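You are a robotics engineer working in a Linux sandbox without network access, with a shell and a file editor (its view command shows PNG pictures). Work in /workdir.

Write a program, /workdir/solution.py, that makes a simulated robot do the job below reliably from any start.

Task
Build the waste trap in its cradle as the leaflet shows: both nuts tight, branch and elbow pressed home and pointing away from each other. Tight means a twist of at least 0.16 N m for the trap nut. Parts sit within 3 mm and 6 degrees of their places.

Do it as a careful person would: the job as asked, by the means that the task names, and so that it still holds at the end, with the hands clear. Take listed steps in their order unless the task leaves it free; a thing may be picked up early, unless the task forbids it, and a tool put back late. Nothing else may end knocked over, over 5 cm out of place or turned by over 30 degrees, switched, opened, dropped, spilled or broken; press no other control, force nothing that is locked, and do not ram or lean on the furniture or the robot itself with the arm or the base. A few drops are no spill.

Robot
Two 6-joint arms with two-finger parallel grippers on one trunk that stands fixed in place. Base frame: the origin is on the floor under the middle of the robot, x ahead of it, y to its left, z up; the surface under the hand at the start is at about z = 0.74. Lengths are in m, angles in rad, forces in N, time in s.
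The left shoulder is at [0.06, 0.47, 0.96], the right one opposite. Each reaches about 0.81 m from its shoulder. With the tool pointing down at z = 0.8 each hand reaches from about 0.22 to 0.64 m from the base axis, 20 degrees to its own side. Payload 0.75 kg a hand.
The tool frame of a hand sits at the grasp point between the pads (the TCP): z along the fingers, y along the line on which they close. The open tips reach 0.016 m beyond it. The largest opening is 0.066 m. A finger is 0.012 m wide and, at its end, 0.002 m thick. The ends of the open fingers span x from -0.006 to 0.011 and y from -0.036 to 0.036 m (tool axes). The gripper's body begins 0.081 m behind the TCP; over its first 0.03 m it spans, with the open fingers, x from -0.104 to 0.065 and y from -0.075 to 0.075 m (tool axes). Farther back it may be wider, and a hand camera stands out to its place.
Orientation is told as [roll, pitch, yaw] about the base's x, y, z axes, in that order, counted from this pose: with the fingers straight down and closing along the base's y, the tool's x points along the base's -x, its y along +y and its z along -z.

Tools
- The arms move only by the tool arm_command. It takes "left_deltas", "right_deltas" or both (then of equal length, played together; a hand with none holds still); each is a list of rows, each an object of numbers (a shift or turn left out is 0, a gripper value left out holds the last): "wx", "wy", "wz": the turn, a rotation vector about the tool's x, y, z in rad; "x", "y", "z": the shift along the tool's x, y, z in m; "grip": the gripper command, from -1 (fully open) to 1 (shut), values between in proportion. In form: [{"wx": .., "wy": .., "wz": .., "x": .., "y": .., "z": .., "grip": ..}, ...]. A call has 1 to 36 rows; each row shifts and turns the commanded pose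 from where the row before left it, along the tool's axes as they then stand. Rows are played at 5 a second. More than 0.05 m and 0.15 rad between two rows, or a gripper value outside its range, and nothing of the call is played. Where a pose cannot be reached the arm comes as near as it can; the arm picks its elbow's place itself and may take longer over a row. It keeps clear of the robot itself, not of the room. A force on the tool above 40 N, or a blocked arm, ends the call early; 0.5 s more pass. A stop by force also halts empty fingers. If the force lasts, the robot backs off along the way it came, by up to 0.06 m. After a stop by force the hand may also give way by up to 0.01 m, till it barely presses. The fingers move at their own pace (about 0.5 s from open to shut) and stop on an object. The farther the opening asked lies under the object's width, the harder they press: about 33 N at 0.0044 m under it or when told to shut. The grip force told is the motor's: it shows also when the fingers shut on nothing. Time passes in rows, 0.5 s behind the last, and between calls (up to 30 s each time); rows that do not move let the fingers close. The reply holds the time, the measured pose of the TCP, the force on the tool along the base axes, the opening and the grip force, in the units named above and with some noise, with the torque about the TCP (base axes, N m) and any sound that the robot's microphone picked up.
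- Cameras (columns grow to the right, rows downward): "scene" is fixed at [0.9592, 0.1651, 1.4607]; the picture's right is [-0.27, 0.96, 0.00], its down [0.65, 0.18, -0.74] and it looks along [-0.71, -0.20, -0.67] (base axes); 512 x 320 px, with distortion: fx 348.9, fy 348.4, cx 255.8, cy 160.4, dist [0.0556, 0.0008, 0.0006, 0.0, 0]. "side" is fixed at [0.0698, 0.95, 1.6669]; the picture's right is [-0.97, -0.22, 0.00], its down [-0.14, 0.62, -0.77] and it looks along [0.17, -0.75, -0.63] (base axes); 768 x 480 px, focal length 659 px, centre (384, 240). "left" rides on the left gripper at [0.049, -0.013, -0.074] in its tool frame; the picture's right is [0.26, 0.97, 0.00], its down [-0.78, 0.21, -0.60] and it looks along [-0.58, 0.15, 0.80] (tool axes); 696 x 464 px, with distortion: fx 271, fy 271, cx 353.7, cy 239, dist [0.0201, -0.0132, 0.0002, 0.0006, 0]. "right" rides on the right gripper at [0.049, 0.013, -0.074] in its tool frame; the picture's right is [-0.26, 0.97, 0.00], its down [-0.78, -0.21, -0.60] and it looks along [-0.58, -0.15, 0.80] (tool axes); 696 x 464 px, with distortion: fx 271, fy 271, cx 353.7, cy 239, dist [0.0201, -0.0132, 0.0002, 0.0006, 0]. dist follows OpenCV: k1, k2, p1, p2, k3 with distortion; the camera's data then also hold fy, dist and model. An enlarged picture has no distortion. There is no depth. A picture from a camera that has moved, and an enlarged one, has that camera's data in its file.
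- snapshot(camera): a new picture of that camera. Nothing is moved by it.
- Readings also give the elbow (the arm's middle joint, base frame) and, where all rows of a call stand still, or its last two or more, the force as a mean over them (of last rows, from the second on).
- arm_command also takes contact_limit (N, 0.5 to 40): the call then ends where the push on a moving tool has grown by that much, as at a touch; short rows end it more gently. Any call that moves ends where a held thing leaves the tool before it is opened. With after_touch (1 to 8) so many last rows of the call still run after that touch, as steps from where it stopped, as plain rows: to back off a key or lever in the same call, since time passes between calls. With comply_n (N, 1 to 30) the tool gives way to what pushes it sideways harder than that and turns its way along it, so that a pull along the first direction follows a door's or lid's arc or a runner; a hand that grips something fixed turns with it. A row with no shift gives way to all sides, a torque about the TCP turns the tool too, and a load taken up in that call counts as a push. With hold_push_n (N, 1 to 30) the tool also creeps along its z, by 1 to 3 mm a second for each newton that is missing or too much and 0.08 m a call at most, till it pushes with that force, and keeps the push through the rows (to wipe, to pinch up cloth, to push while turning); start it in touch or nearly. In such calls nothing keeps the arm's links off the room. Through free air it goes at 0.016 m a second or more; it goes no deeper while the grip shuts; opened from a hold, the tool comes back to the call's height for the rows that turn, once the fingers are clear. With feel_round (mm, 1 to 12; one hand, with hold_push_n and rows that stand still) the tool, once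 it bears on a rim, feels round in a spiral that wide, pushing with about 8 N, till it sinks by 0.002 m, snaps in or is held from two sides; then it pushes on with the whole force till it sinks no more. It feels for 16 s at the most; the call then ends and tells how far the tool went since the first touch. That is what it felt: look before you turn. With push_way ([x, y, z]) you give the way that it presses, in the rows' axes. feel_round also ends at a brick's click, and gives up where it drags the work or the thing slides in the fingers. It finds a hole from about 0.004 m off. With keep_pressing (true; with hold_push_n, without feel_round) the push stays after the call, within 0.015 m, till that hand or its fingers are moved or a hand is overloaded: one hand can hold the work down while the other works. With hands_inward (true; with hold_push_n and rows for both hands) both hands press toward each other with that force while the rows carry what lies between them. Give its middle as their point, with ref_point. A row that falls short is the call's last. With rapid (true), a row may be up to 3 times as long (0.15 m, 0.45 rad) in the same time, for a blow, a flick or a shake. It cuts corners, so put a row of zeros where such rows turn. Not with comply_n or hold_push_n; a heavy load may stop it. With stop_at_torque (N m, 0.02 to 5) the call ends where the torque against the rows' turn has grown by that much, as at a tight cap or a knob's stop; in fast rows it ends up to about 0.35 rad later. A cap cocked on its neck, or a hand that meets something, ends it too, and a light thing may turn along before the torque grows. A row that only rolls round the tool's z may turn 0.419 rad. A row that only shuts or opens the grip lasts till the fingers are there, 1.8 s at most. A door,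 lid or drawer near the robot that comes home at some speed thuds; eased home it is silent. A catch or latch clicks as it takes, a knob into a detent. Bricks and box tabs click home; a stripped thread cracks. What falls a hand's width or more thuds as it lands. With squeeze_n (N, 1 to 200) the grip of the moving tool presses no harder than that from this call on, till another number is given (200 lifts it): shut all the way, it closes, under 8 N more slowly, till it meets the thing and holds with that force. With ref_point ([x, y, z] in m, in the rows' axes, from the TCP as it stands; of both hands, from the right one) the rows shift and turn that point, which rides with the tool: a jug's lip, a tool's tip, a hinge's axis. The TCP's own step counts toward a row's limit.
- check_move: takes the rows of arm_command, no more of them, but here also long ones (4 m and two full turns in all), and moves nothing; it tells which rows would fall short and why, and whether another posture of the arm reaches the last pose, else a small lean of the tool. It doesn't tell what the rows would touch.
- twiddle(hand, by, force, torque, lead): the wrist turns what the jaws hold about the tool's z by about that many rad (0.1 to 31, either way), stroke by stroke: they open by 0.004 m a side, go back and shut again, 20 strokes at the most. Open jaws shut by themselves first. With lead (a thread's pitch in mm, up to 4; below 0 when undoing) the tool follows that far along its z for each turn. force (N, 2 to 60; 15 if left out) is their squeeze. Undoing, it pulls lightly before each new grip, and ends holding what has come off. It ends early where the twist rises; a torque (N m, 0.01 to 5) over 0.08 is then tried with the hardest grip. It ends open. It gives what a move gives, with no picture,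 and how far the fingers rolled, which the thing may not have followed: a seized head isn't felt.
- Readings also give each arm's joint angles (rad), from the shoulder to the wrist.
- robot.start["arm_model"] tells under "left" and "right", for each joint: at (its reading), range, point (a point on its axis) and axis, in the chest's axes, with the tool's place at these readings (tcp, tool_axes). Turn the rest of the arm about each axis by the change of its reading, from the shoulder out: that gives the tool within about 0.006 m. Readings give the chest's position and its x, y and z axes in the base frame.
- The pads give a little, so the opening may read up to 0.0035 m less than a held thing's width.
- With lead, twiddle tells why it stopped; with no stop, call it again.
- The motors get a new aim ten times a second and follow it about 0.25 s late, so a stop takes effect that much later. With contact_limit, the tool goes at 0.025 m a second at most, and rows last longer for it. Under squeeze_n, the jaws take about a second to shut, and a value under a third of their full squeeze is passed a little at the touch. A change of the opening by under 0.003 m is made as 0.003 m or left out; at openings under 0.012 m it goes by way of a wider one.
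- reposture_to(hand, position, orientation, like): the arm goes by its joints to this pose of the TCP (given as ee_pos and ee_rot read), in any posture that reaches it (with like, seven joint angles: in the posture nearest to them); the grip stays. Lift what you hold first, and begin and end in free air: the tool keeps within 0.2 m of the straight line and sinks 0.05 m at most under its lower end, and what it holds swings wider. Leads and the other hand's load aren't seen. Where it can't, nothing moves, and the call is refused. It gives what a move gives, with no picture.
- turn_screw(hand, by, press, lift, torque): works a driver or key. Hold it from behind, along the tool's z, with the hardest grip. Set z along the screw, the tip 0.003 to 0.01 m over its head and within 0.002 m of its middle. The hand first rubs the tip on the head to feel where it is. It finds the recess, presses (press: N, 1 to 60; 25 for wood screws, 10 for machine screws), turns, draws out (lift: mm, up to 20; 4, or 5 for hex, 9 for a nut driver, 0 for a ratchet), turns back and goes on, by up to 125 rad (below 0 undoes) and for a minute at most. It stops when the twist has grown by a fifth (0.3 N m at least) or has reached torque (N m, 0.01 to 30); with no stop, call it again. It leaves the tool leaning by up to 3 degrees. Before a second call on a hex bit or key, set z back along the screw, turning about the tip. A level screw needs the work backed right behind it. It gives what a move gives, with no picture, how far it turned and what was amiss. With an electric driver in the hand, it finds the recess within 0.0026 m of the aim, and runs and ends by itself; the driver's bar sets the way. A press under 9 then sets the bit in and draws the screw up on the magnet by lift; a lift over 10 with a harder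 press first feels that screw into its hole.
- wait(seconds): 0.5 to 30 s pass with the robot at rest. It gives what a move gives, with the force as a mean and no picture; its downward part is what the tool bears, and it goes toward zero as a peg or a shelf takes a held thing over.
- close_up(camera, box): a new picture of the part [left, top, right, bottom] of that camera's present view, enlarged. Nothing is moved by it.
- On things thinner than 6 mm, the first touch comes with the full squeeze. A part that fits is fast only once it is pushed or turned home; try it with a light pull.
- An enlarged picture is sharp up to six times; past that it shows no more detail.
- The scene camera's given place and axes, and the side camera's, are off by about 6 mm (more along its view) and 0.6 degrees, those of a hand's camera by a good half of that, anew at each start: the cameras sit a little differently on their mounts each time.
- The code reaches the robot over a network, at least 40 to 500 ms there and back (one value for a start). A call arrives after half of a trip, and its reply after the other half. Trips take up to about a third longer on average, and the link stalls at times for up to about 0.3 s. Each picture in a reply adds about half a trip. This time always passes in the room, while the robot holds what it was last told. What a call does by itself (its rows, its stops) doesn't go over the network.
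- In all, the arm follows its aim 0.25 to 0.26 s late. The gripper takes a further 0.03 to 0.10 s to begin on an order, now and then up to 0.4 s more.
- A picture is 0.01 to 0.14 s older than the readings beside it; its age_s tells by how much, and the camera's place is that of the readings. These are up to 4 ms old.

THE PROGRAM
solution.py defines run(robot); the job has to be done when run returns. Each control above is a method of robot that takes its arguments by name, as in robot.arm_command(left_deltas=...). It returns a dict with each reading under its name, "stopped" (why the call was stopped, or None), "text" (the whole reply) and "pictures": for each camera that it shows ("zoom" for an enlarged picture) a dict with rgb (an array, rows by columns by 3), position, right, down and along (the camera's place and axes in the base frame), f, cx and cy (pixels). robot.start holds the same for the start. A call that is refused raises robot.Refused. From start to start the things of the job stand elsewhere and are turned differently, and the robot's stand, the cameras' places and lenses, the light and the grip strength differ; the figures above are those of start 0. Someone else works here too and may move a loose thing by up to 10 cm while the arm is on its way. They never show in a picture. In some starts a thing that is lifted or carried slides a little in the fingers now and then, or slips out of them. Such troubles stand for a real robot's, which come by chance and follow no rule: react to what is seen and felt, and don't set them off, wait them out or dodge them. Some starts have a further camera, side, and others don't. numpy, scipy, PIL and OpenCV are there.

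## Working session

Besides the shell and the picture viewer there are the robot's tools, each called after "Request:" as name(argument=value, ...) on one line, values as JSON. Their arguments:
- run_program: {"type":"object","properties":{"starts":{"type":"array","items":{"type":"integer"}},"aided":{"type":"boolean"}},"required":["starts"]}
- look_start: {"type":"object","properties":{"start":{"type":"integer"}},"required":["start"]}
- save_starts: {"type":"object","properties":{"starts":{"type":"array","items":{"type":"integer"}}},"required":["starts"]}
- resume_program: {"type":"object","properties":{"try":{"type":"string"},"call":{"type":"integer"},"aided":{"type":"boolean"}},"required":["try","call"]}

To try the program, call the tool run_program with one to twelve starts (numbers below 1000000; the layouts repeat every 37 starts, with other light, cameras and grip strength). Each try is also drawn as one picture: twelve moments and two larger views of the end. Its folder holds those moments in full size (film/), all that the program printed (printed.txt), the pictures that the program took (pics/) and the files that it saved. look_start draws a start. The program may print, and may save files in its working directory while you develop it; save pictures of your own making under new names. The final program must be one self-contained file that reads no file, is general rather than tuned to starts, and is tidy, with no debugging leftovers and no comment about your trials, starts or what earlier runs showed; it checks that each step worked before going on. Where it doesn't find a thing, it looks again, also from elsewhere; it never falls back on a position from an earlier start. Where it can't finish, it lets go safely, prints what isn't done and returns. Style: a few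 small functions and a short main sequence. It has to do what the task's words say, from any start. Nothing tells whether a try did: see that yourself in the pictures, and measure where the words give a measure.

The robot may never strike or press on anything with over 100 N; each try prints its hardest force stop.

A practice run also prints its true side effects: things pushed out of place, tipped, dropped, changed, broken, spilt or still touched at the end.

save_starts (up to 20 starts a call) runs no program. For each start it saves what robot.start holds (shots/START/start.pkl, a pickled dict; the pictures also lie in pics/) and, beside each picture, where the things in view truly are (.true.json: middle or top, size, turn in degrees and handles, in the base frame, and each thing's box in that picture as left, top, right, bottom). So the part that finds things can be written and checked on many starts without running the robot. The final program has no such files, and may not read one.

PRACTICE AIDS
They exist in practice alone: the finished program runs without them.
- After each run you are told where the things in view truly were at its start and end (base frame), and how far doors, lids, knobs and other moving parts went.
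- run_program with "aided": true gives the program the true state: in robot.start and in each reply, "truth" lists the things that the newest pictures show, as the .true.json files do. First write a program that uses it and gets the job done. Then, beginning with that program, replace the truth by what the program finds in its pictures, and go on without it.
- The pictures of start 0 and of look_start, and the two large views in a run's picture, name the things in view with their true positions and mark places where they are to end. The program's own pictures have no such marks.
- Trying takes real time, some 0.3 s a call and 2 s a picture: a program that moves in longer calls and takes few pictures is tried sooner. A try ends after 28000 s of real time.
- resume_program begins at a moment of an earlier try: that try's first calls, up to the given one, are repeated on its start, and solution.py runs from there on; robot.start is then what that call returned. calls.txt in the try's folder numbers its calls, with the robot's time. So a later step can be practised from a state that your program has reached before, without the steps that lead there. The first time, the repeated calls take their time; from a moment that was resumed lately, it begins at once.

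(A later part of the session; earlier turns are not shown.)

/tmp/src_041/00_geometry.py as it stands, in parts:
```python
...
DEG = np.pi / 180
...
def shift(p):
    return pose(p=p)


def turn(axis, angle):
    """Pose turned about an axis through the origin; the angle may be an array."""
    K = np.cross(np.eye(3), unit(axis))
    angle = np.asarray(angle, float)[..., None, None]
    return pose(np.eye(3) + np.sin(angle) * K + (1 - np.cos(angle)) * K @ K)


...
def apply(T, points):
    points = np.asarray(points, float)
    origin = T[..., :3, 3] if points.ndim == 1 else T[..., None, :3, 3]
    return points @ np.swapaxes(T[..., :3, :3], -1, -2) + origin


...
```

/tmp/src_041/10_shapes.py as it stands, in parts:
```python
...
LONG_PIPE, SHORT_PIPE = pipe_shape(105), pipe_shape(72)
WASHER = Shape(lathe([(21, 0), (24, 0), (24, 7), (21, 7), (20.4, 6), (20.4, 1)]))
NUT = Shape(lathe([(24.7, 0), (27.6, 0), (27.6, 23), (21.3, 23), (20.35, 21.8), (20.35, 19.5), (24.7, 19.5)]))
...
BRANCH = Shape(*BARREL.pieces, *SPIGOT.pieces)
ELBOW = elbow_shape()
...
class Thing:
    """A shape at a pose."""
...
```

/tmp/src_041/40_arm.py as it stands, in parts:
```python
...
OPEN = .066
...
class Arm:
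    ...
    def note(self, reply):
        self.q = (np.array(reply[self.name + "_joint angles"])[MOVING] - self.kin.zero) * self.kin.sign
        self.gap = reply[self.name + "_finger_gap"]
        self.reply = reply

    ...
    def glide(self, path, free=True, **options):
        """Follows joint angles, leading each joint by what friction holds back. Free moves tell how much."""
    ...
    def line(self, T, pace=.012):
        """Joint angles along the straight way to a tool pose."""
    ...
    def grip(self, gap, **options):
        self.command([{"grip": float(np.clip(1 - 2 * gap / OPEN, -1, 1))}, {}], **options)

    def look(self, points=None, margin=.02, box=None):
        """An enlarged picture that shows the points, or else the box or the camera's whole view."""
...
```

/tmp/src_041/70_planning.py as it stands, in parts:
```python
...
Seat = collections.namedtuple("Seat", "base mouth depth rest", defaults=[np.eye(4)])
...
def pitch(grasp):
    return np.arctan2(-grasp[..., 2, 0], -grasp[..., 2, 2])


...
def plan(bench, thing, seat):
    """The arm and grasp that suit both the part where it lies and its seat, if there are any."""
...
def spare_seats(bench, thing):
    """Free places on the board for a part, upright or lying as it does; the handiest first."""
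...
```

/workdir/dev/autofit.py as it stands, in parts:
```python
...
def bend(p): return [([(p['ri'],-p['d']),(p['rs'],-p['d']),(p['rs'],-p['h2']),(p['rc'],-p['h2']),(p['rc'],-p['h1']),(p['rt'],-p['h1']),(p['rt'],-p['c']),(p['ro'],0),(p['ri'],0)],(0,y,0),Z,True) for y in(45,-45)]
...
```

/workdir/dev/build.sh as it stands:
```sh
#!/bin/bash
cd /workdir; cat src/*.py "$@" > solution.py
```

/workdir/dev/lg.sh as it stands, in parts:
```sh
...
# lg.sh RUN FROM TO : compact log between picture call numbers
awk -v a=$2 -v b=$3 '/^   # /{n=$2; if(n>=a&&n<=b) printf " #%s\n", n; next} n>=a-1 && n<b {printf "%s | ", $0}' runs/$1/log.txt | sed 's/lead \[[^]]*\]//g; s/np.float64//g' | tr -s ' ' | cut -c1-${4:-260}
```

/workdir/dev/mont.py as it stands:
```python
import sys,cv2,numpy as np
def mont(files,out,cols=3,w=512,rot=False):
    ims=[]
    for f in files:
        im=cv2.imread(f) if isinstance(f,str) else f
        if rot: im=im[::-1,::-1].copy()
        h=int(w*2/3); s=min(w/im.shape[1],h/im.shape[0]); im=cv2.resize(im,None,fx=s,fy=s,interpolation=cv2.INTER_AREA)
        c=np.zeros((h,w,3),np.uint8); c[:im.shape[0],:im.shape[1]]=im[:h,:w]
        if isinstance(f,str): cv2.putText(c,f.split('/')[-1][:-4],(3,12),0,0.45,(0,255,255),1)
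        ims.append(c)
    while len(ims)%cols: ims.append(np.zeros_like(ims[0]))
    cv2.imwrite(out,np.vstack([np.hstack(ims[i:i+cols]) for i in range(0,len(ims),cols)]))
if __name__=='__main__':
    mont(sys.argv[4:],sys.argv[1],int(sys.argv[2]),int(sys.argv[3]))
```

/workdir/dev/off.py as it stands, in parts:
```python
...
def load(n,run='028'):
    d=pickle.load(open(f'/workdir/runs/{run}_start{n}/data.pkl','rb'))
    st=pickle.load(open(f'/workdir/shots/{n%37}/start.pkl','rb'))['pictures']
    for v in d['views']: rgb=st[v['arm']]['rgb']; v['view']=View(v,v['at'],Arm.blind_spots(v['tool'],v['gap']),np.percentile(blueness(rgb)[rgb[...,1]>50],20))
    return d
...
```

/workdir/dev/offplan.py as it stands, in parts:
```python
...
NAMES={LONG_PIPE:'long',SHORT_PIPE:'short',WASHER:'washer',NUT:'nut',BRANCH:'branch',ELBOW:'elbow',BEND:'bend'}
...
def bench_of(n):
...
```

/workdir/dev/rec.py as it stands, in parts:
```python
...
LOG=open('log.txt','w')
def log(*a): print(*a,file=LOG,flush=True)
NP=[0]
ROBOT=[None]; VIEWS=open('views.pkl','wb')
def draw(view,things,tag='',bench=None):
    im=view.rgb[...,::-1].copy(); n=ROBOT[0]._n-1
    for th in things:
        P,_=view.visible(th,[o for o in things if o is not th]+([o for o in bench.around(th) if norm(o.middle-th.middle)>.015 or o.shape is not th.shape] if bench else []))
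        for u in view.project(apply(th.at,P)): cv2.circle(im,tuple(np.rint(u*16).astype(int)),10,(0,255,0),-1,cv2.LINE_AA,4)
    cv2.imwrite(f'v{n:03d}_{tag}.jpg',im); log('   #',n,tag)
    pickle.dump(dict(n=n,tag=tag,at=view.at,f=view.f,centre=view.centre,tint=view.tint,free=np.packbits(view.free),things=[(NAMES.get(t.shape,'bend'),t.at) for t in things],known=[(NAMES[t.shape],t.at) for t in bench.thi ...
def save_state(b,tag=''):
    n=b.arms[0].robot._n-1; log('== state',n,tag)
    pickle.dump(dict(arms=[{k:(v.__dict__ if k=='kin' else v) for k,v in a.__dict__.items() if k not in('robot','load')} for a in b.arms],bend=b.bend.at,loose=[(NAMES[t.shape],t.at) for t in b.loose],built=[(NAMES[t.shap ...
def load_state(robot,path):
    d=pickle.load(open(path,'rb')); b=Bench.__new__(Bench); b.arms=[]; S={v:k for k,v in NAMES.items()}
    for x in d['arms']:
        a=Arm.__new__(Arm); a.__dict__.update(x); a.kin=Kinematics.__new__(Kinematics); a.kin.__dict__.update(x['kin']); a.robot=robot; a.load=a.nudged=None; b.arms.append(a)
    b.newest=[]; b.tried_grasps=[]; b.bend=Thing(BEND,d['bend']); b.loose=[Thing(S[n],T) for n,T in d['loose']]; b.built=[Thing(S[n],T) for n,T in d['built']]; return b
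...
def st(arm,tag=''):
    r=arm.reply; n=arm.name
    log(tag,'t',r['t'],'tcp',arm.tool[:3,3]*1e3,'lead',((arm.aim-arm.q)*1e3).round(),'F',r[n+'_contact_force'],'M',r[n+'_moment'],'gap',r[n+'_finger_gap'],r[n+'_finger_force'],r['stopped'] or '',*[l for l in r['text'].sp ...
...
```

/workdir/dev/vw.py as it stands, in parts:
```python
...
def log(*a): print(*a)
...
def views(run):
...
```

```bash
cd /workdir/dev && cat > t_hard.py <<'EOF'
from offplan import *
for n in map(int,sys.argv[1:]):
    b,ts=bench_of(n); out=[]
    P=[Thing(sh,shift(apply(b.bend.at,[0,.045*w,-.03]))) for sh,w in((LONG_PIPE,1),(SHORT_PIPE,-1))]
    loose=list(b.loose)
    for th in loose:
        if th.shape in(LONG_PIPE,SHORT_PIPE,WASHER): continue
        b.loose=[t for t in loose if t.shape not in(LONG_PIPE,SHORT_PIPE,WASHER)]; b.built=list(P)
        seats={NUT:[Seat(p,L*Z,L-.0475,shift(-.0195*Z)) for p,L in zip(P,(.105,.072))],BRANCH:[Seat(P[0],.105*Z,.02,turn(Z,np.pi/2))],ELBOW:[Seat(P[1],.072*Z,.02,turn(Z,-np.pi/2))]}[th.shape]
        gs=[plan(b,th,s) for s in seats]; c=[g.cost if g else 99 for g in gs]
        if max(c)<8: continue
        def rel():
            gs=[g for g in (plan(b,th,s) for s in spare_seats(b,th)[::3]) if g]
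            if not gs: return 'none'
            g=min(gs,key=lambda g:g.cost); return '%.1f w%d p%d'%(g.cost,g.width*1e3,pitch(g.at)/DEG)
        r1=rel(); b.built=[]; b.loose=loose; r0=rel()
        out.append(f"{NAMES[th.shape]} {apply(inv(b.bend.at),th.middle)[:2]*1e3} direct {np.round(c,1)} relay {r1} early {r0}")
    print(n,'%.2f %.2f'%tuple(b.bend.at[:2,3]),' | '.join(out),flush=True)
EOF
(python3 t_hard.py $(seq 0 18) > /tmp/h1.txt 2>&1 & python3 t_hard.py $(seq 19 36) > /tmp/h2.txt 2>&1; wait); cat /tmp/h1.txt /tmp/h2.txt
```

```text
0 0.40 0.00 
1 0.40 0.00 
2 0.40 -0.15 
3 0.55 -0.05 nut [-74. 243.] direct [99 99] relay 2.4 w56 p0 early 2.4 w56 p0 | nut [ 77. -41.] direct [54.1 32.3] relay 30.2 w7 p44 early 27.7 w7 p44
4 0.40 0.05 elbow [84.  3.] direct [28.6] relay 5.1 w48 p142 early 3.5 w48 p127
5 0.45 0.10 
6 0.45 -0.10 
7 0.40 -0.05 nut [ 96. 307.] direct [ 2.1 99. ] relay 2.3 w56 p0 early 3.1 w56 p14
8 0.45 0.05 
9 0.45 0.10 nut [  44. -118.] direct [29.6  2.1] relay 3.4 w56 p-22 early 3.0 w56 p44
10 0.50 0.05 
11 0.40 0.10 nut [  81. -261.] direct [25.2  2.1] relay 2.3 w56 p0 early 2.3 w56 p0
12 0.45 0.10 
13 0.45 0.00 
14 0.40 0.05 
15 0.50 -0.05 nut [-131.  328.] direct [ 2.1 27.2] relay 2.3 w56 p0 early 2.3 w56 p0 | elbow [  87. -121.] direct [99] relay 3.1 w50 p134 early 3.6 w50 p142
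16 0.45 0.00 
17 0.40 0.05 
18 0.40 0.15 
19 0.40 0.00 
20 0.40 0.00 
21 0.40 0.05 
22 0.40 -0.05 elbow [-158.  -13.] direct [30.9] relay 2.8 w50 p119 early 2.8 w50 p119
23 0.55 -0.10 nut [-157.  323.] direct [99 99] relay 2.5 w56 p7 early 2.3 w56 p0
24 0.40 0.00 elbow [-138.   19.] direct [8.8] relay 2.9 w50 p127 early 2.9 w50 p119
25 0.55 0.05 nut [-119.  284.] direct [ 3.8 99. ] relay 2.3 w56 p0 early 2.3 w56 p0
26 0.40 0.05 
27 0.45 0.10 
28 0.50 -0.05 
29 0.40 -0.05 
30 0.40 0.05 nut [ 114. -298.] direct [99.   1.8] relay 2.3 w56 p0 early 2.6 w56 p7
31 0.45 0.10 nut [ -75. -364.] direct [8.8 1.2] relay 1.4 w56 p0 early 1.4 w56 p0
32 0.40 -0.05 elbow [78. 31.] direct [26.6] relay 6.1 w50 p164 early 5.5 w48 p119
33 0.50 -0.05 nut [ -59. -275.] direct [99.   1.7] relay 2.3 w56 p0 early 2.5 w56 p7
34 0.40 0.15 
35 0.40 0.00 elbow [ 166. -272.] direct [55.5] relay 5.3 w50 p119 early 5.3 w50 p119
36 0.45 -0.10 
```

```bash
cd /workdir && grep -n "== state" runs/041_start23/log.txt; awk '/== state/{n++} n>=7' runs/041_start23/log.txt | sed 's/lead \[[^]]*\]//g; s/np.float64//g' | tr -s ' ' | cut -c1-120 | awk '/^ # /{printf " #%s\n",$2; next}{printf "%s | ",$0}' | cut -c1-260 | head -60
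```

```text
20:== state 33 calibrated
94:== state 101 long
148:== state 149 short
209:== state 195 washer
272:== state 239 washer
690:== state 572 nut
880:== state 723 nut
== state 723 nut |  #727
 #730
 #733
 #736
identify False [0.31 0.16 0.78] [('branch', (0.0)), ('branch', (0.0)), ('elbow', (0.0)), ('elbow', (0.0))] | identify True [0.31 0.16 0.78] [('branch', (0.0)), ('branch', (0.0)), ('branch', (0.0)), ('branch', (0.0))] |  #737
 #740
 #743
identify False [0.64 0.17 0.78] [('branch', (0.2)), ('branch', (0.17)), ('branch', (0.16)), ('elbow', (0.01))] | identify True [0.64 0.17 0.78] [('branch', (0.73)), ('branch', (0.73)), ('branch', (0.73)), ('branch', (0.71))] |  #744
plan branch left cost 4.5 pitch -60 lean 37 [ 0. 0. 57.] 1 | relook branch True 0.75 [ 0.88 -2.25 3.53] [647.8 163.85 781.11] |  #747
plan branch left cost 4.7 pitch -60 lean 37 [ 0. 0. 57.] 1 | plan branch left cost 4.7 pitch -60 lean 37 [ 0. 0. 57.] 1 | relook branch True 0.78 [ 0.98 0.08 -1.71] [648.78 163.93 779.4 ] |  #752
relook branch True 0.78 [ 0.73 0.22 -0.41] [649.51 164.15 778.99] |  #754
relook branch True 0.74 [0.22 0.64 0.26] [649.73 164.79 779.25] |  #756
 miss [-0.09 0.04 -0.36] | shut t 1196.7 tcp [641.44 193.35 789.97] F [-11.7, 3.9, 5.1] M [-0.02, 0.11, -0.16] gap 0.0493 29.9  |  load 0.73 gap 0.0493 [-0.39 0.02 0.67] [20.17 53.58] |  #759
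carry 0 0.6185383711568442 1 lean 60 yaw -74 | REFUSED it found no way there; nothing moved [ 0.55 -0.05 1.07] [-0.9 -0.59 0.47 0.47 0.77 2.61] | FOLLOW 0.77 [ 1.38 -0.21 3.84] [-0.33 0.39 -0.5 ] |  #765
 load 0.75 gap 0.0493 [0.12 0.3 0.05] [0.67 0.44] |  base 0.87 [-0.09 2.79 11.09] [-0.47 0.62] |  #766
lower [ 0.05 -0.02 19.42] [ 3. -58. -2. 4. -3. -2.] tip 0.0 |  load 0.76 gap 0.0493 [-0.01 -0.13 -0.04] [ 0.53 -0.12] |  base 0.85 [ 2.92 -1.01 -0.07] [ 0.23 -0.09] |  #768
lower [-3.65 0.05 1.79] [ -2. -12. 5. 8. -7. -8.] tip 0.0 |  load 0.74 gap 0.0493 [ 0.04 -0.03 0.21] [-0.46 0.37] |  base 0.72 [ 1.39 -1.46 7.93] [ 0.73 -1.35] |  #770
lower [ 2.1 -2.4 2.2] [ 2. -30. 4. 8. -2. -10.] tip 0.0 |  load 0.75 gap 0.0493 [-0.03 0.1 -0.26] [ 0.72 -0.56] |  base 0.80 [-0.04 2.07 6.63] [ 1.34 -0.77] |  #772
lower [0.37 1.55 1.87] [ 1. -30. -7. -2. -4. 1.] tip 0.0 |  load 0.75 gap 0.0493 [ 0.02 -0.01 0.14] [ 0.22 -0.42] |  base 0.82 [1.25 1.18 2.66] [2.51 0.27] |  #774
lower [-0.11 0.11 0.38] [ -2. -30. -3. 8. -9. -12.] tip 0.1 |  load 0.76 gap 0.0493 [ 0.1 -0.17 0.31] [-0.34 0.33] |  base 0.80 [0.52 1.24 6.68] [ 0.37 -1.26] |  #776
lower [ 1.55 0.42 -0.43] [ -1. -28. -6. -4. -4. 6.] tip 0.4 |  load 0.78 gap 0.0493 [-0.01 0.1 -0.12] [ 0.66 -0.26] |  base 0.70 [-0.56 1.48 2.09] [-1.7 5.11] |  #778
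lower [-0.59 0.12 -4.86] [ -3. -28. -18. 4. 5. 1.] tip 0.3 | down t 1221.4 tcp [551.9 -45.95 984.92] F [9.4, -10.9, 0.8] M [0.21, 0.21, 0.23] gap 0.0493 30.2  | FOLLOW 0.69 [-1.23 -0.84 4.07] [ 0.61 0.03 -0.23] |  #786
SEAT branch 0.72 [1.06 1.53] short 3.5 [-0.21 -0.12] yaw -164.3 |  #787
swing branch right 87 of 164 pitch 45 -1.6 [ 0. 0. 12.] | ROUTE [-18.6 -18.6 -18.6 -4.4 -6.93 -4.77 -4.66] | relook branch True 0.65 [ 1.84 0.47 -1.8 ] [564.73 -64.87 952.75] |  #791
relook branch True 0.76 [-1.5 0.35 1.02] [563.22 -64.52 953.77] |  #793
relook branch True 0.73 [-0.78 0.01 -0.3 ] [562.44 -64.51 953.46] |  #795
 miss [-1.58 -0.72 -1.04] | shut t 1250.4 tcp [557.1 -47.86 938.21] F [-8.0, -9.9, 2.1] M [-0.09, 0.11, -0.09] gap 0.0465 30.0  | relook branch True 0.74 [1.34 0.09 1.9 ] [575.02 -43.34 955.37] |  #798
twisted 72.4 t 1254.5 tcp [558.68 -50. 939.39] F [-3.5, -2.8, 3.0] M [0.01, -0.25, -0.19] gap 0.0465 29.6  | swing branch right 72 of 72 pitch 37 -2.2 [ 0. 0. 12.] | ROUTE [-13.24 -13.24 -13.24 -16.49 -15.17 -14.65 -14.97] | relook branch True 0.72 [-34.33 -8.
swing branch right -66 of -103 pitch 37 -1.8 [ 0. 0. 57.] | ROUTE [-22.92 -22.92 -22.92 -15.46 -11.47 -12.29 -10.55] | relook branch True 0.73 [33.94 6.91 2.95] [574.63 -44.79 956.14] |  #808
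swing branch right 72 of 72 pitch 37 -2.2 [ 0. 0. 12.] | ROUTE [-7.73 -7.73 -7.73 -7.95 -6.2 -5.79 -6.56] | relook branch True 0.76 [ -4.72 -14.26 -1.27] [569.92 -59.05 954.87] |  #813
swing branch right 100 of 130 pitch 45 -1.4 [ 0. 0. 12.] | relook branch True 0.69 [-2.27 -0.81 -1.56] [567.65 -59.85 953.31] |  #816
relook branch True 0.66 [-23.07 21.03 1.63] [544.58 -38.82 954.94] |  #818
TROUBLE branch it does not lie as it seemed to | ROUTE [-38. -38. -38. -19.65 -16.78 -17.23 -15.31] | FOLLOW 0.58 [-5.43 -4.14 1.94] [ 0.11 -0.04 -0. ] |  #826
SEAT branch 0.73 [3.48 4.59] short 0.7 [0.31 0.11] yaw -71.5 |  #827
swing branch right 54 of 72 pitch 45 -2.0 [ 0. 0. 12.] | relook branch True 0.72 [-6.59 10.31 2.19] [564.57 -34.7 953.76] |  #830
swing branch right 29 of 29 pitch 30 -2.9 [ 0. 0. 12.] | ROUTE [-0.52 -0.52 -0.52 -7.08 -5.15 -5.7 -8.43] | relook branch True 0.69 [-16.51 -26.75 0.55] [548.07 -61.45 954.31] |  #833
swing branch right -79 of -139 pitch 45 -1.5 [ 0. 0. 57.] | ROUTE [ -8.17 -8.17 -8.17 -10.64 -3.03 -1.64 -3.33] | relook branch True 0.72 [25.57 16.67 0.01] [573.64 -44.78 954.32] |  #838
swing branch right 45 of 72 pitch 45 -1.9 [ 0. 0. 57.] | relook branch True 0.72 [0.22 0.06 0.01] [573.86 -44.71 954.33] |  #843
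relook branch True 0.77 [-0.2 0.44 -0.78] [573.66 -44.28 953.55] |  #845
relook branch True 0.73 [-28.42 -16.4 -0.5 ] [545.24 -60.68 953.05] |  #847
 miss [ 8.42 -2.72 -9.73] | STOP stopped in row 21 (right hand): the force on the tool passed its limit at 40 N (the readings are from after the sto | TROUBLE branch the hand met something | STOP None ['right hand out of reach, approached as far as the arm can
FOLLOW 0.28 [116.2 201.1 -9.51] [-0. 0. 0.] |  #859
SEAT branch 0.13 [-2.07 -9.23] short -0.2 [-1.81 0.2 ] yaw -148.4 |  #860
FOLLOW 0.15 [ -5.53 -19.73 19.88] [-0.05 -0.05 0. ] |  #863
FOLLOW 0.15 [ -6.32 -19.71 20.02] [-0.04 -0.03 0. ] |  #864
SEAT branch 0.19 [0.28 6.19] short 16.8 [-0.89 -5.75] yaw -32.0 |  #865
FOLLOW 0.19 [ 23.09 -12.87 -7.6 ] [ 0. -0.02 -0. ] |  #868
FOLLOW 0.24 [ 94.44 175.16 -11.49] [ 0.02 -0.03 0. ] |  #869
SEAT branch 0.14 [-1.04 -6.76] short -1.0 [-1.45 0.37] yaw -146.0 |  #870
 #874
 #878
 #882
 #886
 #889
identify False [ 0.48 -0.2 0.78] [('elbow', (0.07)), ('elbow', (0.07)), ('branch', (0.04)), ('branch', (0.04))] | identify True [ 0.48 -0.2 0.78] [('branch', (0.12)), ('branch', (0.12)), ('elbow', (0.11)), ('elbow', (0.11))] |  #890
TROUBLE branch stopped (right hand): the force on the tool passed its limit at 58 N (the readings are from after the sto | FOLLOW 0.11 [ 12.4 -20.12 -4.39] [ 0.02 -0.01 0.03] |  #898
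FOLLOW 0.16 [153.46 -6.57 6.41] [-0.17 0.01 0.05] |  #899
SEAT branch 0.19 [-5.36 -1.92] short 19.8 [-1.33 -4.86] yaw -151.0 |  #900
FOLLOW 0.10 [15.71 -3.3 8.75] [-0.01 -0.03 0.05] |  #903
FOLLOW 0.27 [162.93 48.73 -17.81] [-0.08 -0.19 0.04] |  #904
```

```bash
cd /workdir && R=runs/041_start23; python3 dev/mont.py /tmp/m.png 4 480 $R/v787_seat.jpg $R/v798_relook.jpg $R/v803_relook.jpg $R/v808_relook.jpg $R/v813_relook.jpg $R/v818_relook.jpg $R/v827_seat.jpg $R/v830_relook.jpg $R/v833_relook.jpg $R/v843_relook.jpg $R/v845_relook.jpg $R/v847_relook.jpg
```

```text
(no output)
```

View /tmp/m.png

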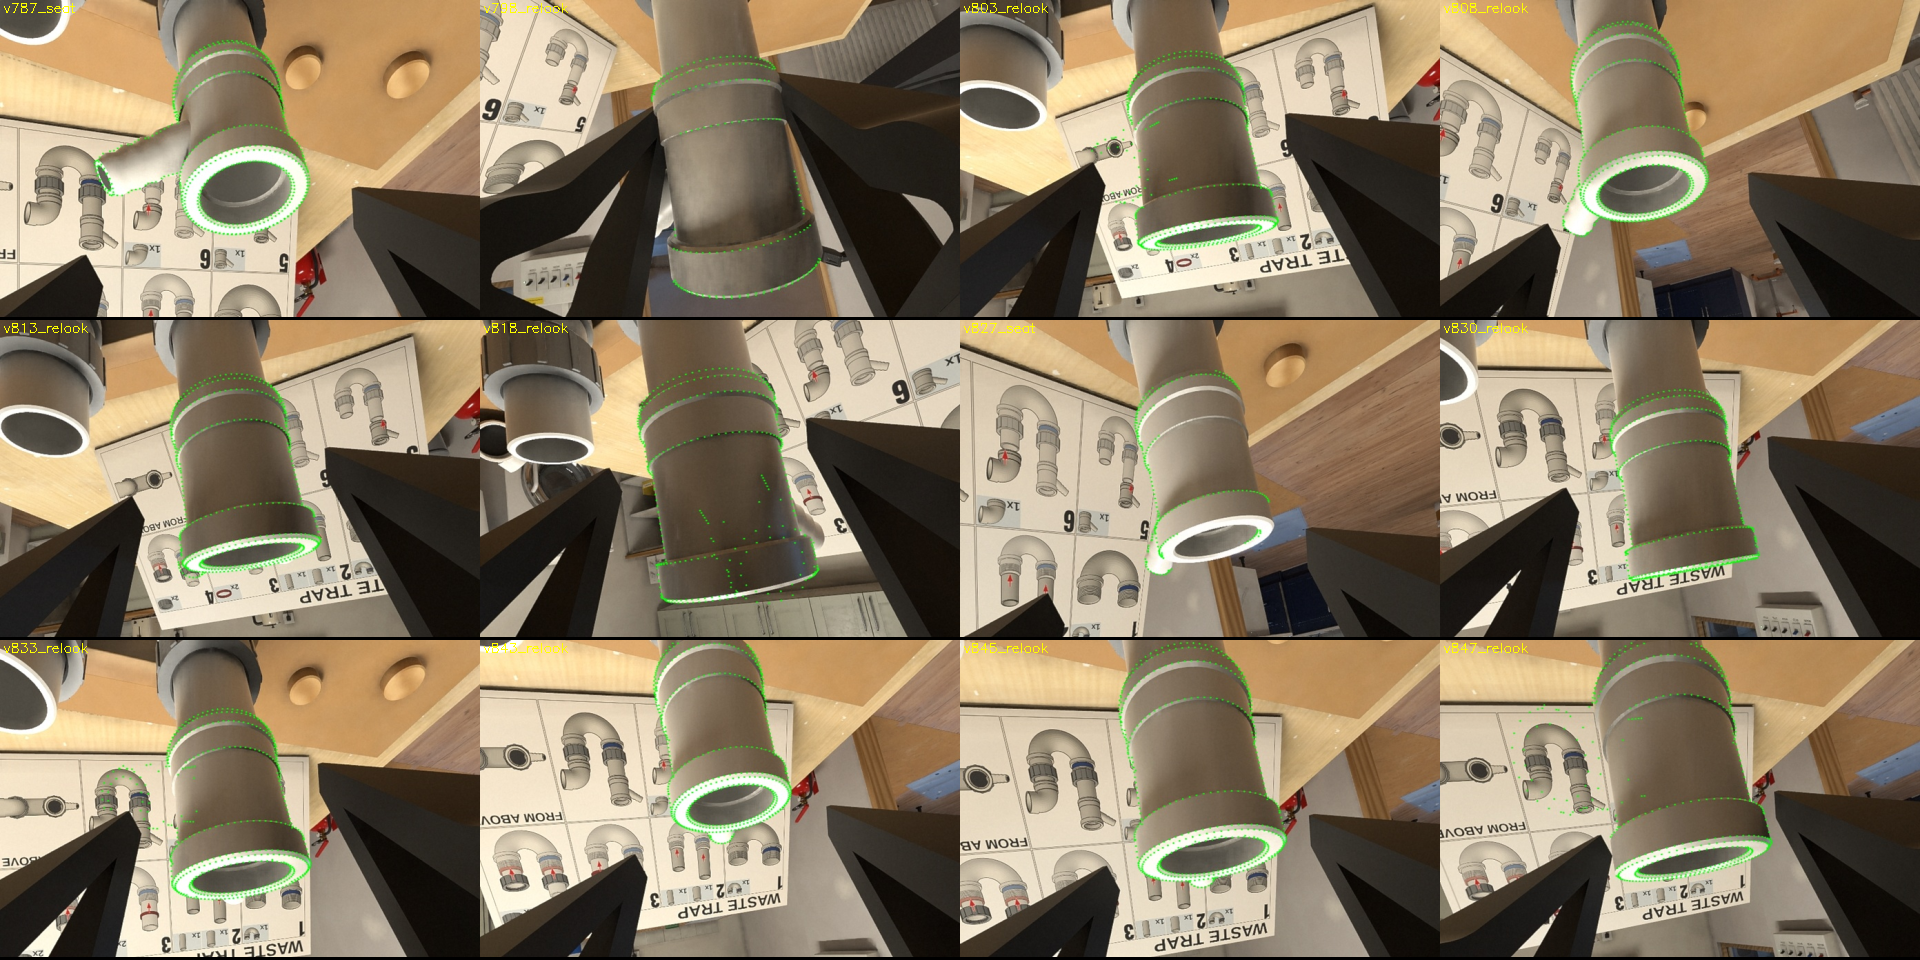

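```bash
cd /workdir && sed -n 283,293p runs/041_start10/calls.txt | cut -c1-150; cat > dev/x17.py <<'EOF'
@guard
def run(robot):
    bench=load_state(robot,'/workdir/runs/041_start10/state231.pkl'); arm=bench.arms[0]
    arm.note(robot.start); arm.aim=arm.q+np.array([3,-27,9,-4,-14,4])*1e-3
    def pic(tag): st(arm,tag); draw(arm.look(box=(200,100,500,300)),[],tag)
    pic('before')
    arm.grip(.029); pic('open')
    for i in range(3):
        arm.glide(arm.line(shift(.01*Z)@arm.tool,.005),free=False); pic('up%d'%i)
    arm.grip(OPEN); pic('wide')
EOF
dev/build.sh dev/rec.py dev/x17.py
```

```text
283 355.7 s arm_command
284 355.8 s close_up
285 357.2 s arm_command
286 357.4 s close_up
287 359.1 s arm_command
288 361.3 s arm_command
289 362.6 s arm_command
290 363.9 s reposture_to
291 364.1 s close_up
292 364.6 s close_up
293 366.4 s arm_command
```

Request:
resume_program(try="041_start10", call=285)

```text
start 10: the program ran to its end; ended at 365 s after 11 calls; force stops 0; side effects: none; picture: runs/042_start10/film.png
truly, at the start (base frame, m): long pipe middle [0.589, 0.224, 0.81], turned -64.0 degrees; sealing washer middle [0.39, 0.2, 0.771], turned -90.0 degrees; short pipe middle [0.617, -0.243, 0.794], turned -145.0 degrees; sealing washer middle [0.39, -0.1, 0.771], turned -90.0 degrees; trap nut middle [0.308, 0.212, 0.769], turned -98.0 degrees; appliance branch middle [0.373, 0.414, 0.769], turned 14.0 degrees; trap nut middle [0.324, -0.281, 0.769], turned -41.0 degrees; outlet elbow middle [0.36, -0.218, 0.782], turned -21.0 degrees; trap bend middle [0.5, 0.05, 0.811], turned -90.0 degrees; waste trap board middle [0.46, 0.05, 0.782], turned -90.0 degrees
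truly, at the end (base frame, m): long pipe middle [0.501, 0.095, 0.885], turned -67.0 degrees; sealing washer middle [0.501, 0.095, 0.866], turned -58.0 degrees; short pipe middle [0.5, 0.005, 0.869], turned -67.0 degrees; sealing washer middle [0.497, 0.004, 0.903], turned -53.0 degrees; trap nut middle [0.308, 0.212, 0.769], turned -98.0 degrees; appliance branch middle [0.373, 0.414, 0.769], turned 14.0 degrees; trap nut middle [0.324, -0.281, 0.769], turned -41.0 degrees; outlet elbow middle [0.36, -0.218, 0.782], turned -21.0 degrees; trap bend middle [0.5, 0.05, 0.811], turned -90.0 degrees; waste trap board middle [0.46, 0.05, 0.782], turned -90.0 degrees; leaflet middle [0.768, 0.128, 0.873], turned -93.0 degrees
```

```bash
cd /workdir && R=runs/042_start10; grep -v "#" $R/log.txt | tr -s ' '; python3 dev/mont.py /tmp/m.png 3 600 $R/v*.jpg
```

```text
before t 357.2 tcp [481.97 -8.9 923.55] lead [ 3. -27. 9. -4. -14. 4.] F [11.8, -14.3, 4.4] M [0.36, 0.19, -0.03] gap 0.0026 33.3 
open t 358.7 tcp [474.93 -15.49 922.83] lead [ 16. -24. -2. 6. 2. 2.] F [10.6, -18.2, 6.4] M [0.37, 0.25, 0.06] gap 0.0281 0.0 
up0 t 360.4 tcp [481.26 -8.16 928.13] lead [ 0. -45. -26. 2. 10. -0.] F [-1.5, 2.6, -7.5] M [-0.38, -0.16, 0.02] gap 0.0286 0.1 
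up1 t 362.1 tcp [479.6 -6.69 932.17] lead [ 0. -48. -23. -1. 2. -3.] F [-1.2, 2.4, -9.0] M [-0.26, -0.28, 0.01] gap 0.0286 0.1 
up2 t 363.7 tcp [478.24 -5.59 936.96] lead [ 0. -49. -18. -1. -2. -5.] F [-2.2, 2.4, -8.2] M [-0.24, -0.27, -0.03] gap 0.0286 0.1 
wide t 365.2 tcp [478.82 -6.2 939.86] lead [ 0. -46. -16. -1. 0. -3.] F [9.7, -10.4, -3.6] M [0.35, 0.19, -0.01] gap 0.0655 0.1 
```

View /tmp/m.png

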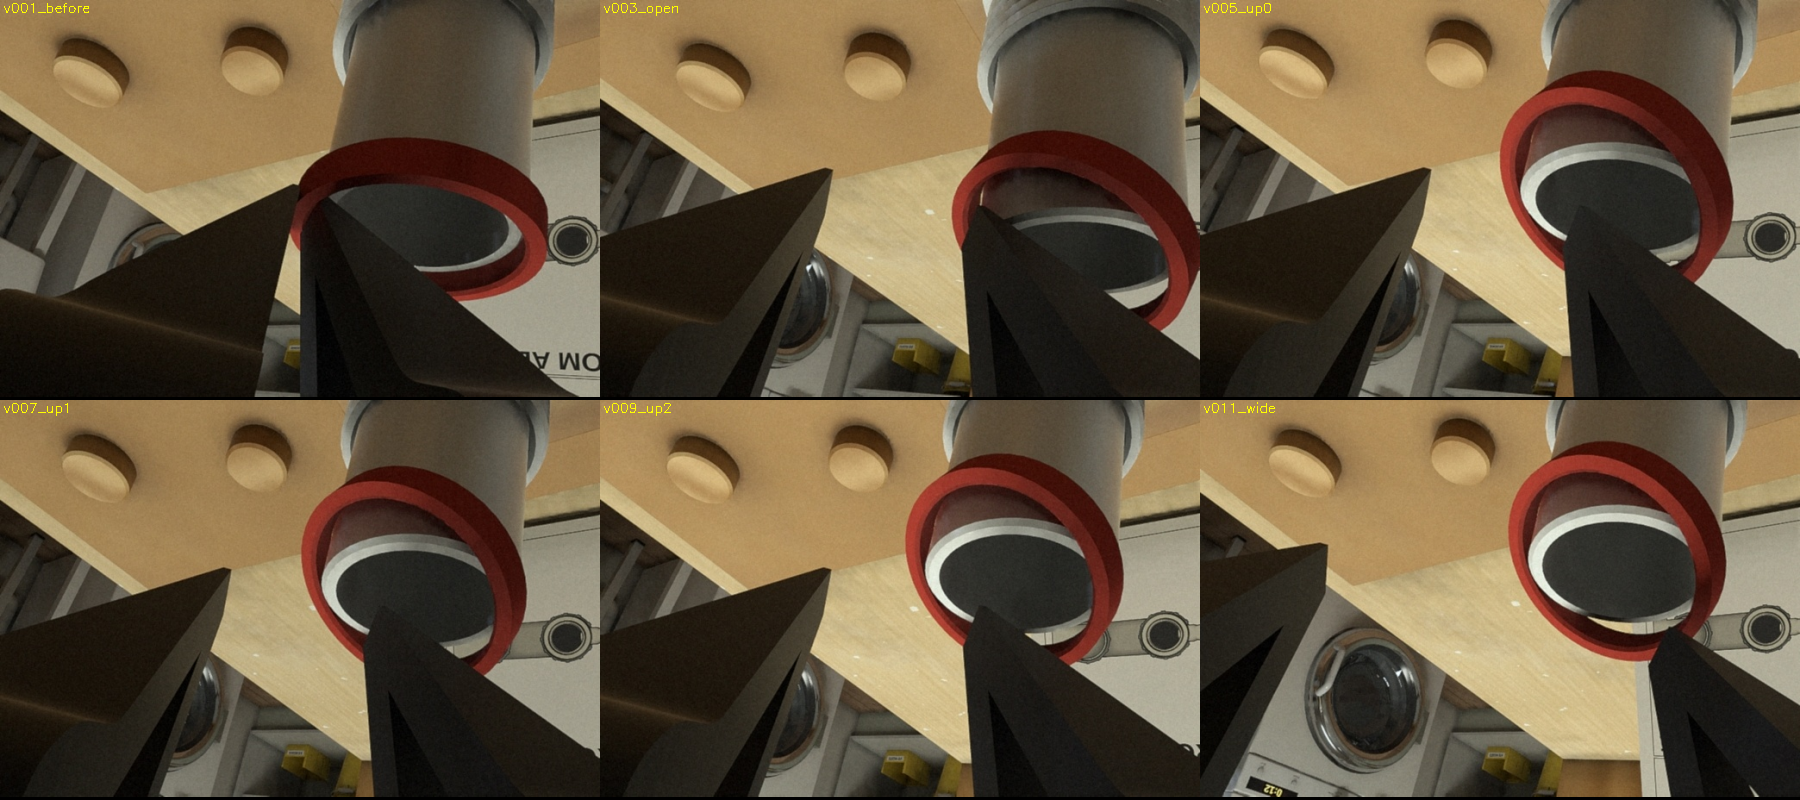

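```bash
cd /workdir && cat > dev/t_pinch.py <<'EOF'
from vw import *
for run in sys.argv[1:]:
    d='/workdir/runs/'+run; V=views(run)
    S=pickle.load(open(sorted(glob.glob(d+'/state*.pkl'))[0],'rb')); mounts={a['name']:a['mount'] for a in S['arms']}
    L=[l.rstrip() for l in open(d+'/log.txt')]; part=None; ns=[]
    for i,l in enumerate(L):
        if l.startswith('plan '): part,name=l.split()[1:3]
        if l.startswith('  miss'): miss=l[7:]
        if l.startswith('shut'): ns=[]; m=miss; first=next(x for x in L[i:] if x.startswith(('  load','TROUBLE')))
        if l.startswith('   #') and 'sight' in l: ns.append(int(l.split()[1]))
        if (l.startswith('down') or l.startswith('TROUBLE')) and part=='washer' and ns:
            out=[]
            for n in (ns[0],ns[1],ns[-1]):
                r=V.recs[n]; tool=r['at']@inv(mounts[name]); W=r['things'][0][1]
                P=apply(inv(W)@tool,[[0,0,.016],[.0085,0,.016]]); out.append(P[:,2].min()*1e3)
            s=next((x for x in L[i:] if x.startswith('SEAT')),'')
            print(run[9:],len(ns),'p%.0f'%(pitch(inv(W)@tool)/DEG),'miss',m,'slip',first[first.find('['):first.find(']')+1],'free',np.array(out),l[:7],s[s.find('short'):][:11]); ns=[]
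EOF
python3 dev/t_pinch.py $(ls runs | grep 041) | tr -s ' '
```

```text
Traceback (most recent call last):
  File "/workdir/dev/t_pinch.py", line 3, in <module>
    d='/workdir/runs/'+run; V=views(run)
                              ~~~~~^^^^^
  File "/workdir/dev/vw.py", line 20, in views
    off=next(o for o in range(3000) if all(n+o in pic for n in recs)); pic={k-off:v for k,v in pic.items()}
StopIteration
```

```bash
cd /workdir && for r in runs/041*; do echo $r $(grep -c close_up $r/calls.txt) $(ls $r/pics | grep -c zoom) $(wc -l < $r/calls.txt); done; ls runs/041_start1/pics | head -3;  ls runs/041_start1/pics | tail -3; df -h /workdir | tail -1; du -sh runs
```

```text
runs/041_start1 348 696 951
runs/041_start10 450 900 1071
runs/041_start12 510 1020 1435
runs/041_start15 272 544 813
runs/041_start20 493 986 1330
runs/041_start23 456 912 1289
runs/041_start3 161 322 380
runs/041_start30 575 1150 1564
runs/041_start4 270 540 771
runs/041_start7 259 518 763
000_left.json
000_left.png
000_right.json
995_zoom.png
996_zoom.json
996_zoom.png
/dev/vda        252G  7.1G   75G   9% /
5.3G	runs
```

```bash
cd /workdir && python3 - <<'EOF'
import pickle
for run in ['041_start1','041_start10','041_start3']:
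    d='runs/'+run
    calls=[int(l.split()[0]) for l in open(d+'/calls.txt') if 'close_up' in l]
    f=open(d+'/views.pkl','rb'); ns=[]
    while True:
        try: ns.append(pickle.load(f)['n'])
        except EOFError: break
    bad=[n for n in ns if n not in calls]
    print(run,len(ns),bad[:5],ns[-1],calls[-1])
EOF
grep -n REFUSED runs/041_start1/log.txt | head -3; sed -n 1,3p runs/041_start1/calls.txt; grep -v "arm_command$\|close_up$\|reposture_to$" runs/041_start1/calls.txt | head
```

```text
041_start1 331 [139, 141, 143, 145, 147] 964 948
041_start10 433 [] 1068 1068
041_start3 144 [] 377 377
122:REFUSED it found no way there; nothing moved [ 0.4  -0.04  1.03] [-1.1  -0.63  0.46  0.36  1.42  2.32]
123:REFUSED it found no way there; nothing moved [0.45 0.02 1.01] [-0.84 -0.65  0.48 -0.07  1.47  0.17]
124:REFUSED it found no way there; nothing moved [ 0.4  -0.04  1.03] [-1.1  -0.63  0.46  0.36  1.42  2.32]
1 2.3 s reposture_to
2 3.6 s reposture_to
3 3.8 s close_up
```

```bash
cd /workdir && python3 - <<'EOF'
s=open('dev/vw.py').read()
s=s.replace("""    off=next(o for o in range(3000) if all(n+o in pic for n in recs)); pic={k-off:v for k,v in pic.items()}
""","""    ref={}; c=0
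    for l in open(d+'/log.txt'):
        c+=l.startswith('REFUSED') and int(run[:3])<=42
        if l.startswith('   #'): ref[int(l.split()[1])]=c
    off=next(o for o in range(3000) if all(n+o-ref[n] in pic for n in recs)); pic={n:pic[n+off-ref[n]] for n in recs}
""")
open('dev/vw.py','w').write(s)
s=open('dev/rec.py').read()
s=s.replace("def log(*a): print(*a,file=LOG,flush=True)","def log(*a): print(*a,file=LOG,flush=True); NP[0]+=bool(a) and a[0] is not None and str(a[0])=='REFUSED'")
s=s.replace("n=ROBOT[0]._n-1","n=ROBOT[0]._n-1-NP[0]").replace("n=b.arms[0].robot._n-1;","n=b.arms[0].robot._n-1-NP[0];")
open('dev/rec.py','w').write(s)
EOF
python3 dev/t_pinch.py $(ls runs | grep 041) | tr -s ' '
```

```text
1 5 p8 miss [0.37 0.44 0.61] slip [-1.1 0.12 -0.21] free [3.11 3.52 3.63] down t short 65.0 
1 10 p16 miss [-0.17 -0.63 0.26] slip [0.65 1.33 0.66] free [3.63 3.87 3.92] down t short -2.4 
1 6 p10 miss [ 0.38 -1.51 0.47] slip [-1.7 1.28 -0.31] free [2.95 2.73 3.61] down t short -0.7 Traceback (most recent call last):
  File "/workdir/dev/t_pinch.py", line 9, in <module>
    if l.startswith('shut'): ns=[]; m=miss; first=next(x for x in L[i:] if x.startswith(('  load','TROUBLE')))
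                                                  ~~~~^^^^^^^^^^^^^^^^^^^^^^^^^^^^^^^^^^^^^^^^^^^^^^^^^^^^^^^^
StopIteration
```

```bash
cd /workdir && sed -i "s/first=next(x for x in L\[i:\] if x.startswith(('  load','TROUBLE')))/first=next((x for x in L[i:] if x.startswith(('  load','TROUBLE'))),'')/" dev/t_pinch.py && python3 dev/t_pinch.py $(ls runs | grep 041) | tr -s ' '
```

```text
1 5 p8 miss [0.37 0.44 0.61] slip [-1.1 0.12 -0.21] free [3.11 3.52 3.63] down t short 65.0 
1 10 p16 miss [-0.17 -0.63 0.26] slip [0.65 1.33 0.66] free [3.63 3.87 3.92] down t short -2.4 
1 6 p10 miss [ 0.38 -1.51 0.47] slip [-1.7 1.28 -0.31] free [2.95 2.73 3.61] down t short -0.7 
10 15 p15 miss [-0.53 0.15 -0.35] slip [-1.09 0.52 0.45] free [2.12 2.16 2.2 ] down t short 53.2 
10 15 p31 miss [-1.55 1.34 -0.1 ] slip [ 0.12 -0.53 -2.43] free [1.8 2.14 1.76] down t short -1.0 
12 20 p3 miss [-0.05 0.84 0.63] slip [-1.54 -0.65 0.21] free [3.15 3.02 2.64] down t short 0.2 [
12 42 p21 miss [ 1.6 -0.71 -0.46] slip [-0.58 0.38 0.27] free [2.1 2.23 2.73] down t short -0.4 
15 16 p27 miss [-0.18 -0.15 0.77] slip [ 2.21 -0.83 -2.04] free [2.52 2.63 2.56] down t short 66.1 
15 6 p19 miss [0.47 0.63 0.43] slip [-0.22 -1.79 0.55] free [3.79 3.84 3.81] down t short -0.1 
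20 4 p10 miss [0.29 0.43 0.44] slip [-0.92 -0.07 0.44] free [3.37 3.46 3.56] down t short 0.4 [
20 9 p7 miss [0.49 0.1 0.49] slip [-1.95 0.75 -0.07] free [3.32 3.2 3.39] down t short -1.1 
23 9 p33 miss [-0.31 -0.94 -0.35] slip [ 0.41 0.15 -1.32] free [2.18 4.84 4.63] down t short 1.5 [
23 9 p15 miss [0.26 0.04 0.71] slip [-0.83 -0.86 0.38] free [3.44 3.45 3.34] down t short 0.5 [
3 6 p39 miss [-0.39 -0.83 0.4 ] slip [ 1.74 0.88 -1.61] free [2.03 2.27 1.96] down t short 0.1 [
3 10 p23 miss [-0.1 -0.42 -0.06] slip [0.15 0.71 0.61] free [2.67 2.85 2.62] down t short -1.6 
30 4 p7 miss [-0.47 0.25 0.38] slip [0.11 0.25 0.43] free [2.97 3.13 2.84] down t short -1.8 
30 61 p16 miss [-0.43 0.89 -0.77] slip [-0.84 -1.73 -0.86] free [1.05 0.96 1.11] TROUBLE short -1.0 
30 8 p-1 miss [ 0.67 -0.05 0.7 ] slip [-0.64 -0.68 -0.67] free [3.4 3.49 3.65] down t short -1.2 
4 6 p11 miss [ 0.21 -0.78 1.17] slip [-0.8 1.02 -0.62] free [3.51 3.45 4.17] down t short -3.1 
4 10 p24 miss [ 1.57 -0.51 -0.26] slip [-2.34 -0.88 1.93] free [2.52 3.61 3.47] down t short -1.0 
7 5 p16 miss [-0.03 -0.04 0.28] slip [-1.59 0.5 0.89] free [3.06 3.37 3.09] down t short -0.8 
7 6 p7 miss [-1.35 0.03 0.92] slip [ 0.04 -1.63 0.02] free [3.33 3.44 3.34] down t short 34.7 
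```

```bash
cd /workdir && for s in 1 4 7 12 15 20; do echo "== $s: $(grep 'TROUBLE' runs/041_start$s/log.txt | cut -c9-60 | uniq -c | tr -s ' ' | tr '\n' ';')"; done; echo; grep -h "^  load" runs/041*/log.txt | awk '{gsub(/[\[\]]/," "); d=sqrt($5*$5+$6*$6+$7*$7); if(d>3.5||$2<.5) print}' | head -30; python3 - <<'EOF'
import json,glob,numpy as np
P=[]
for s in range(37):
    seen={}
    for f in glob.glob(f'shots/{s}/pics/*.true.json'):
        for t in json.load(open(f))['things']: seen[(t['name'],tuple(t['centre']))]=t
    P+=[(t['centre'][0],t['centre'][1],t['name'],s) for t in seen.values() if t['name'] not in('leaflet','waste trap board')]
P.sort(); print(P[:14]); print(P[-6:])
EOF
```

```text
== 1:  1 nut the hand met something; 1 elbow it does not find its seat;
== 4:  1 short it is no longer where it was; 1 branch it is no longer where it was; 1 elbow the right arm can't go there: it found no way ;
== 7:  1 branch it is no longer where it was;
== 12:  1 branch it is no longer where it was; 4 branch it is nowhere to be seen;
== 15: 
== 20:  1 nut the hand met something; 1 branch it is no longer where it was; 4 branch it is nowhere to be seen;

  load 0.82 gap 0.0018   1.54 -0.25  3.29   -0.6   2.62 
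  load 0.80 gap 0.0456  -15.32   1.15  13.61   16.87 47.14 
[(0.209, -0.074, 'short pipe', 19), (0.211, 0.26, 'long pipe', 11), (0.212, 0.295, 'long pipe', 20), (0.219, -0.239, 'outlet elbow', 34), (0.219, 0.097, 'long pipe', 2), (0.223, -0.244, 'trap nut', 1), (0.224, 0.03, 'appliance branch', 0), (0.225, -0.203, 'trap nut', 17), (0.227, 0.003, 'appliance branch', 29), (0.228, -0.291, 'outlet elbow', 21), (0.228, 0.043, 'trap nut', 21), (0.228, 0.054, 'long pipe', 18), (0.231, -0.214, 'short pipe', 0), (0.231, 0.057, 'short pipe', 26)]
[(0.617, -0.243, 'short pipe', 10), (0.624, -0.44, 'outlet elbow', 3), (0.627, -0.091, 'trap nut', 3), (0.64, 0.159, 'appliance branch', 23), (0.653, 0.174, 'long pipe', 25), (0.654, -0.404, 'outlet elbow', 23)]
```

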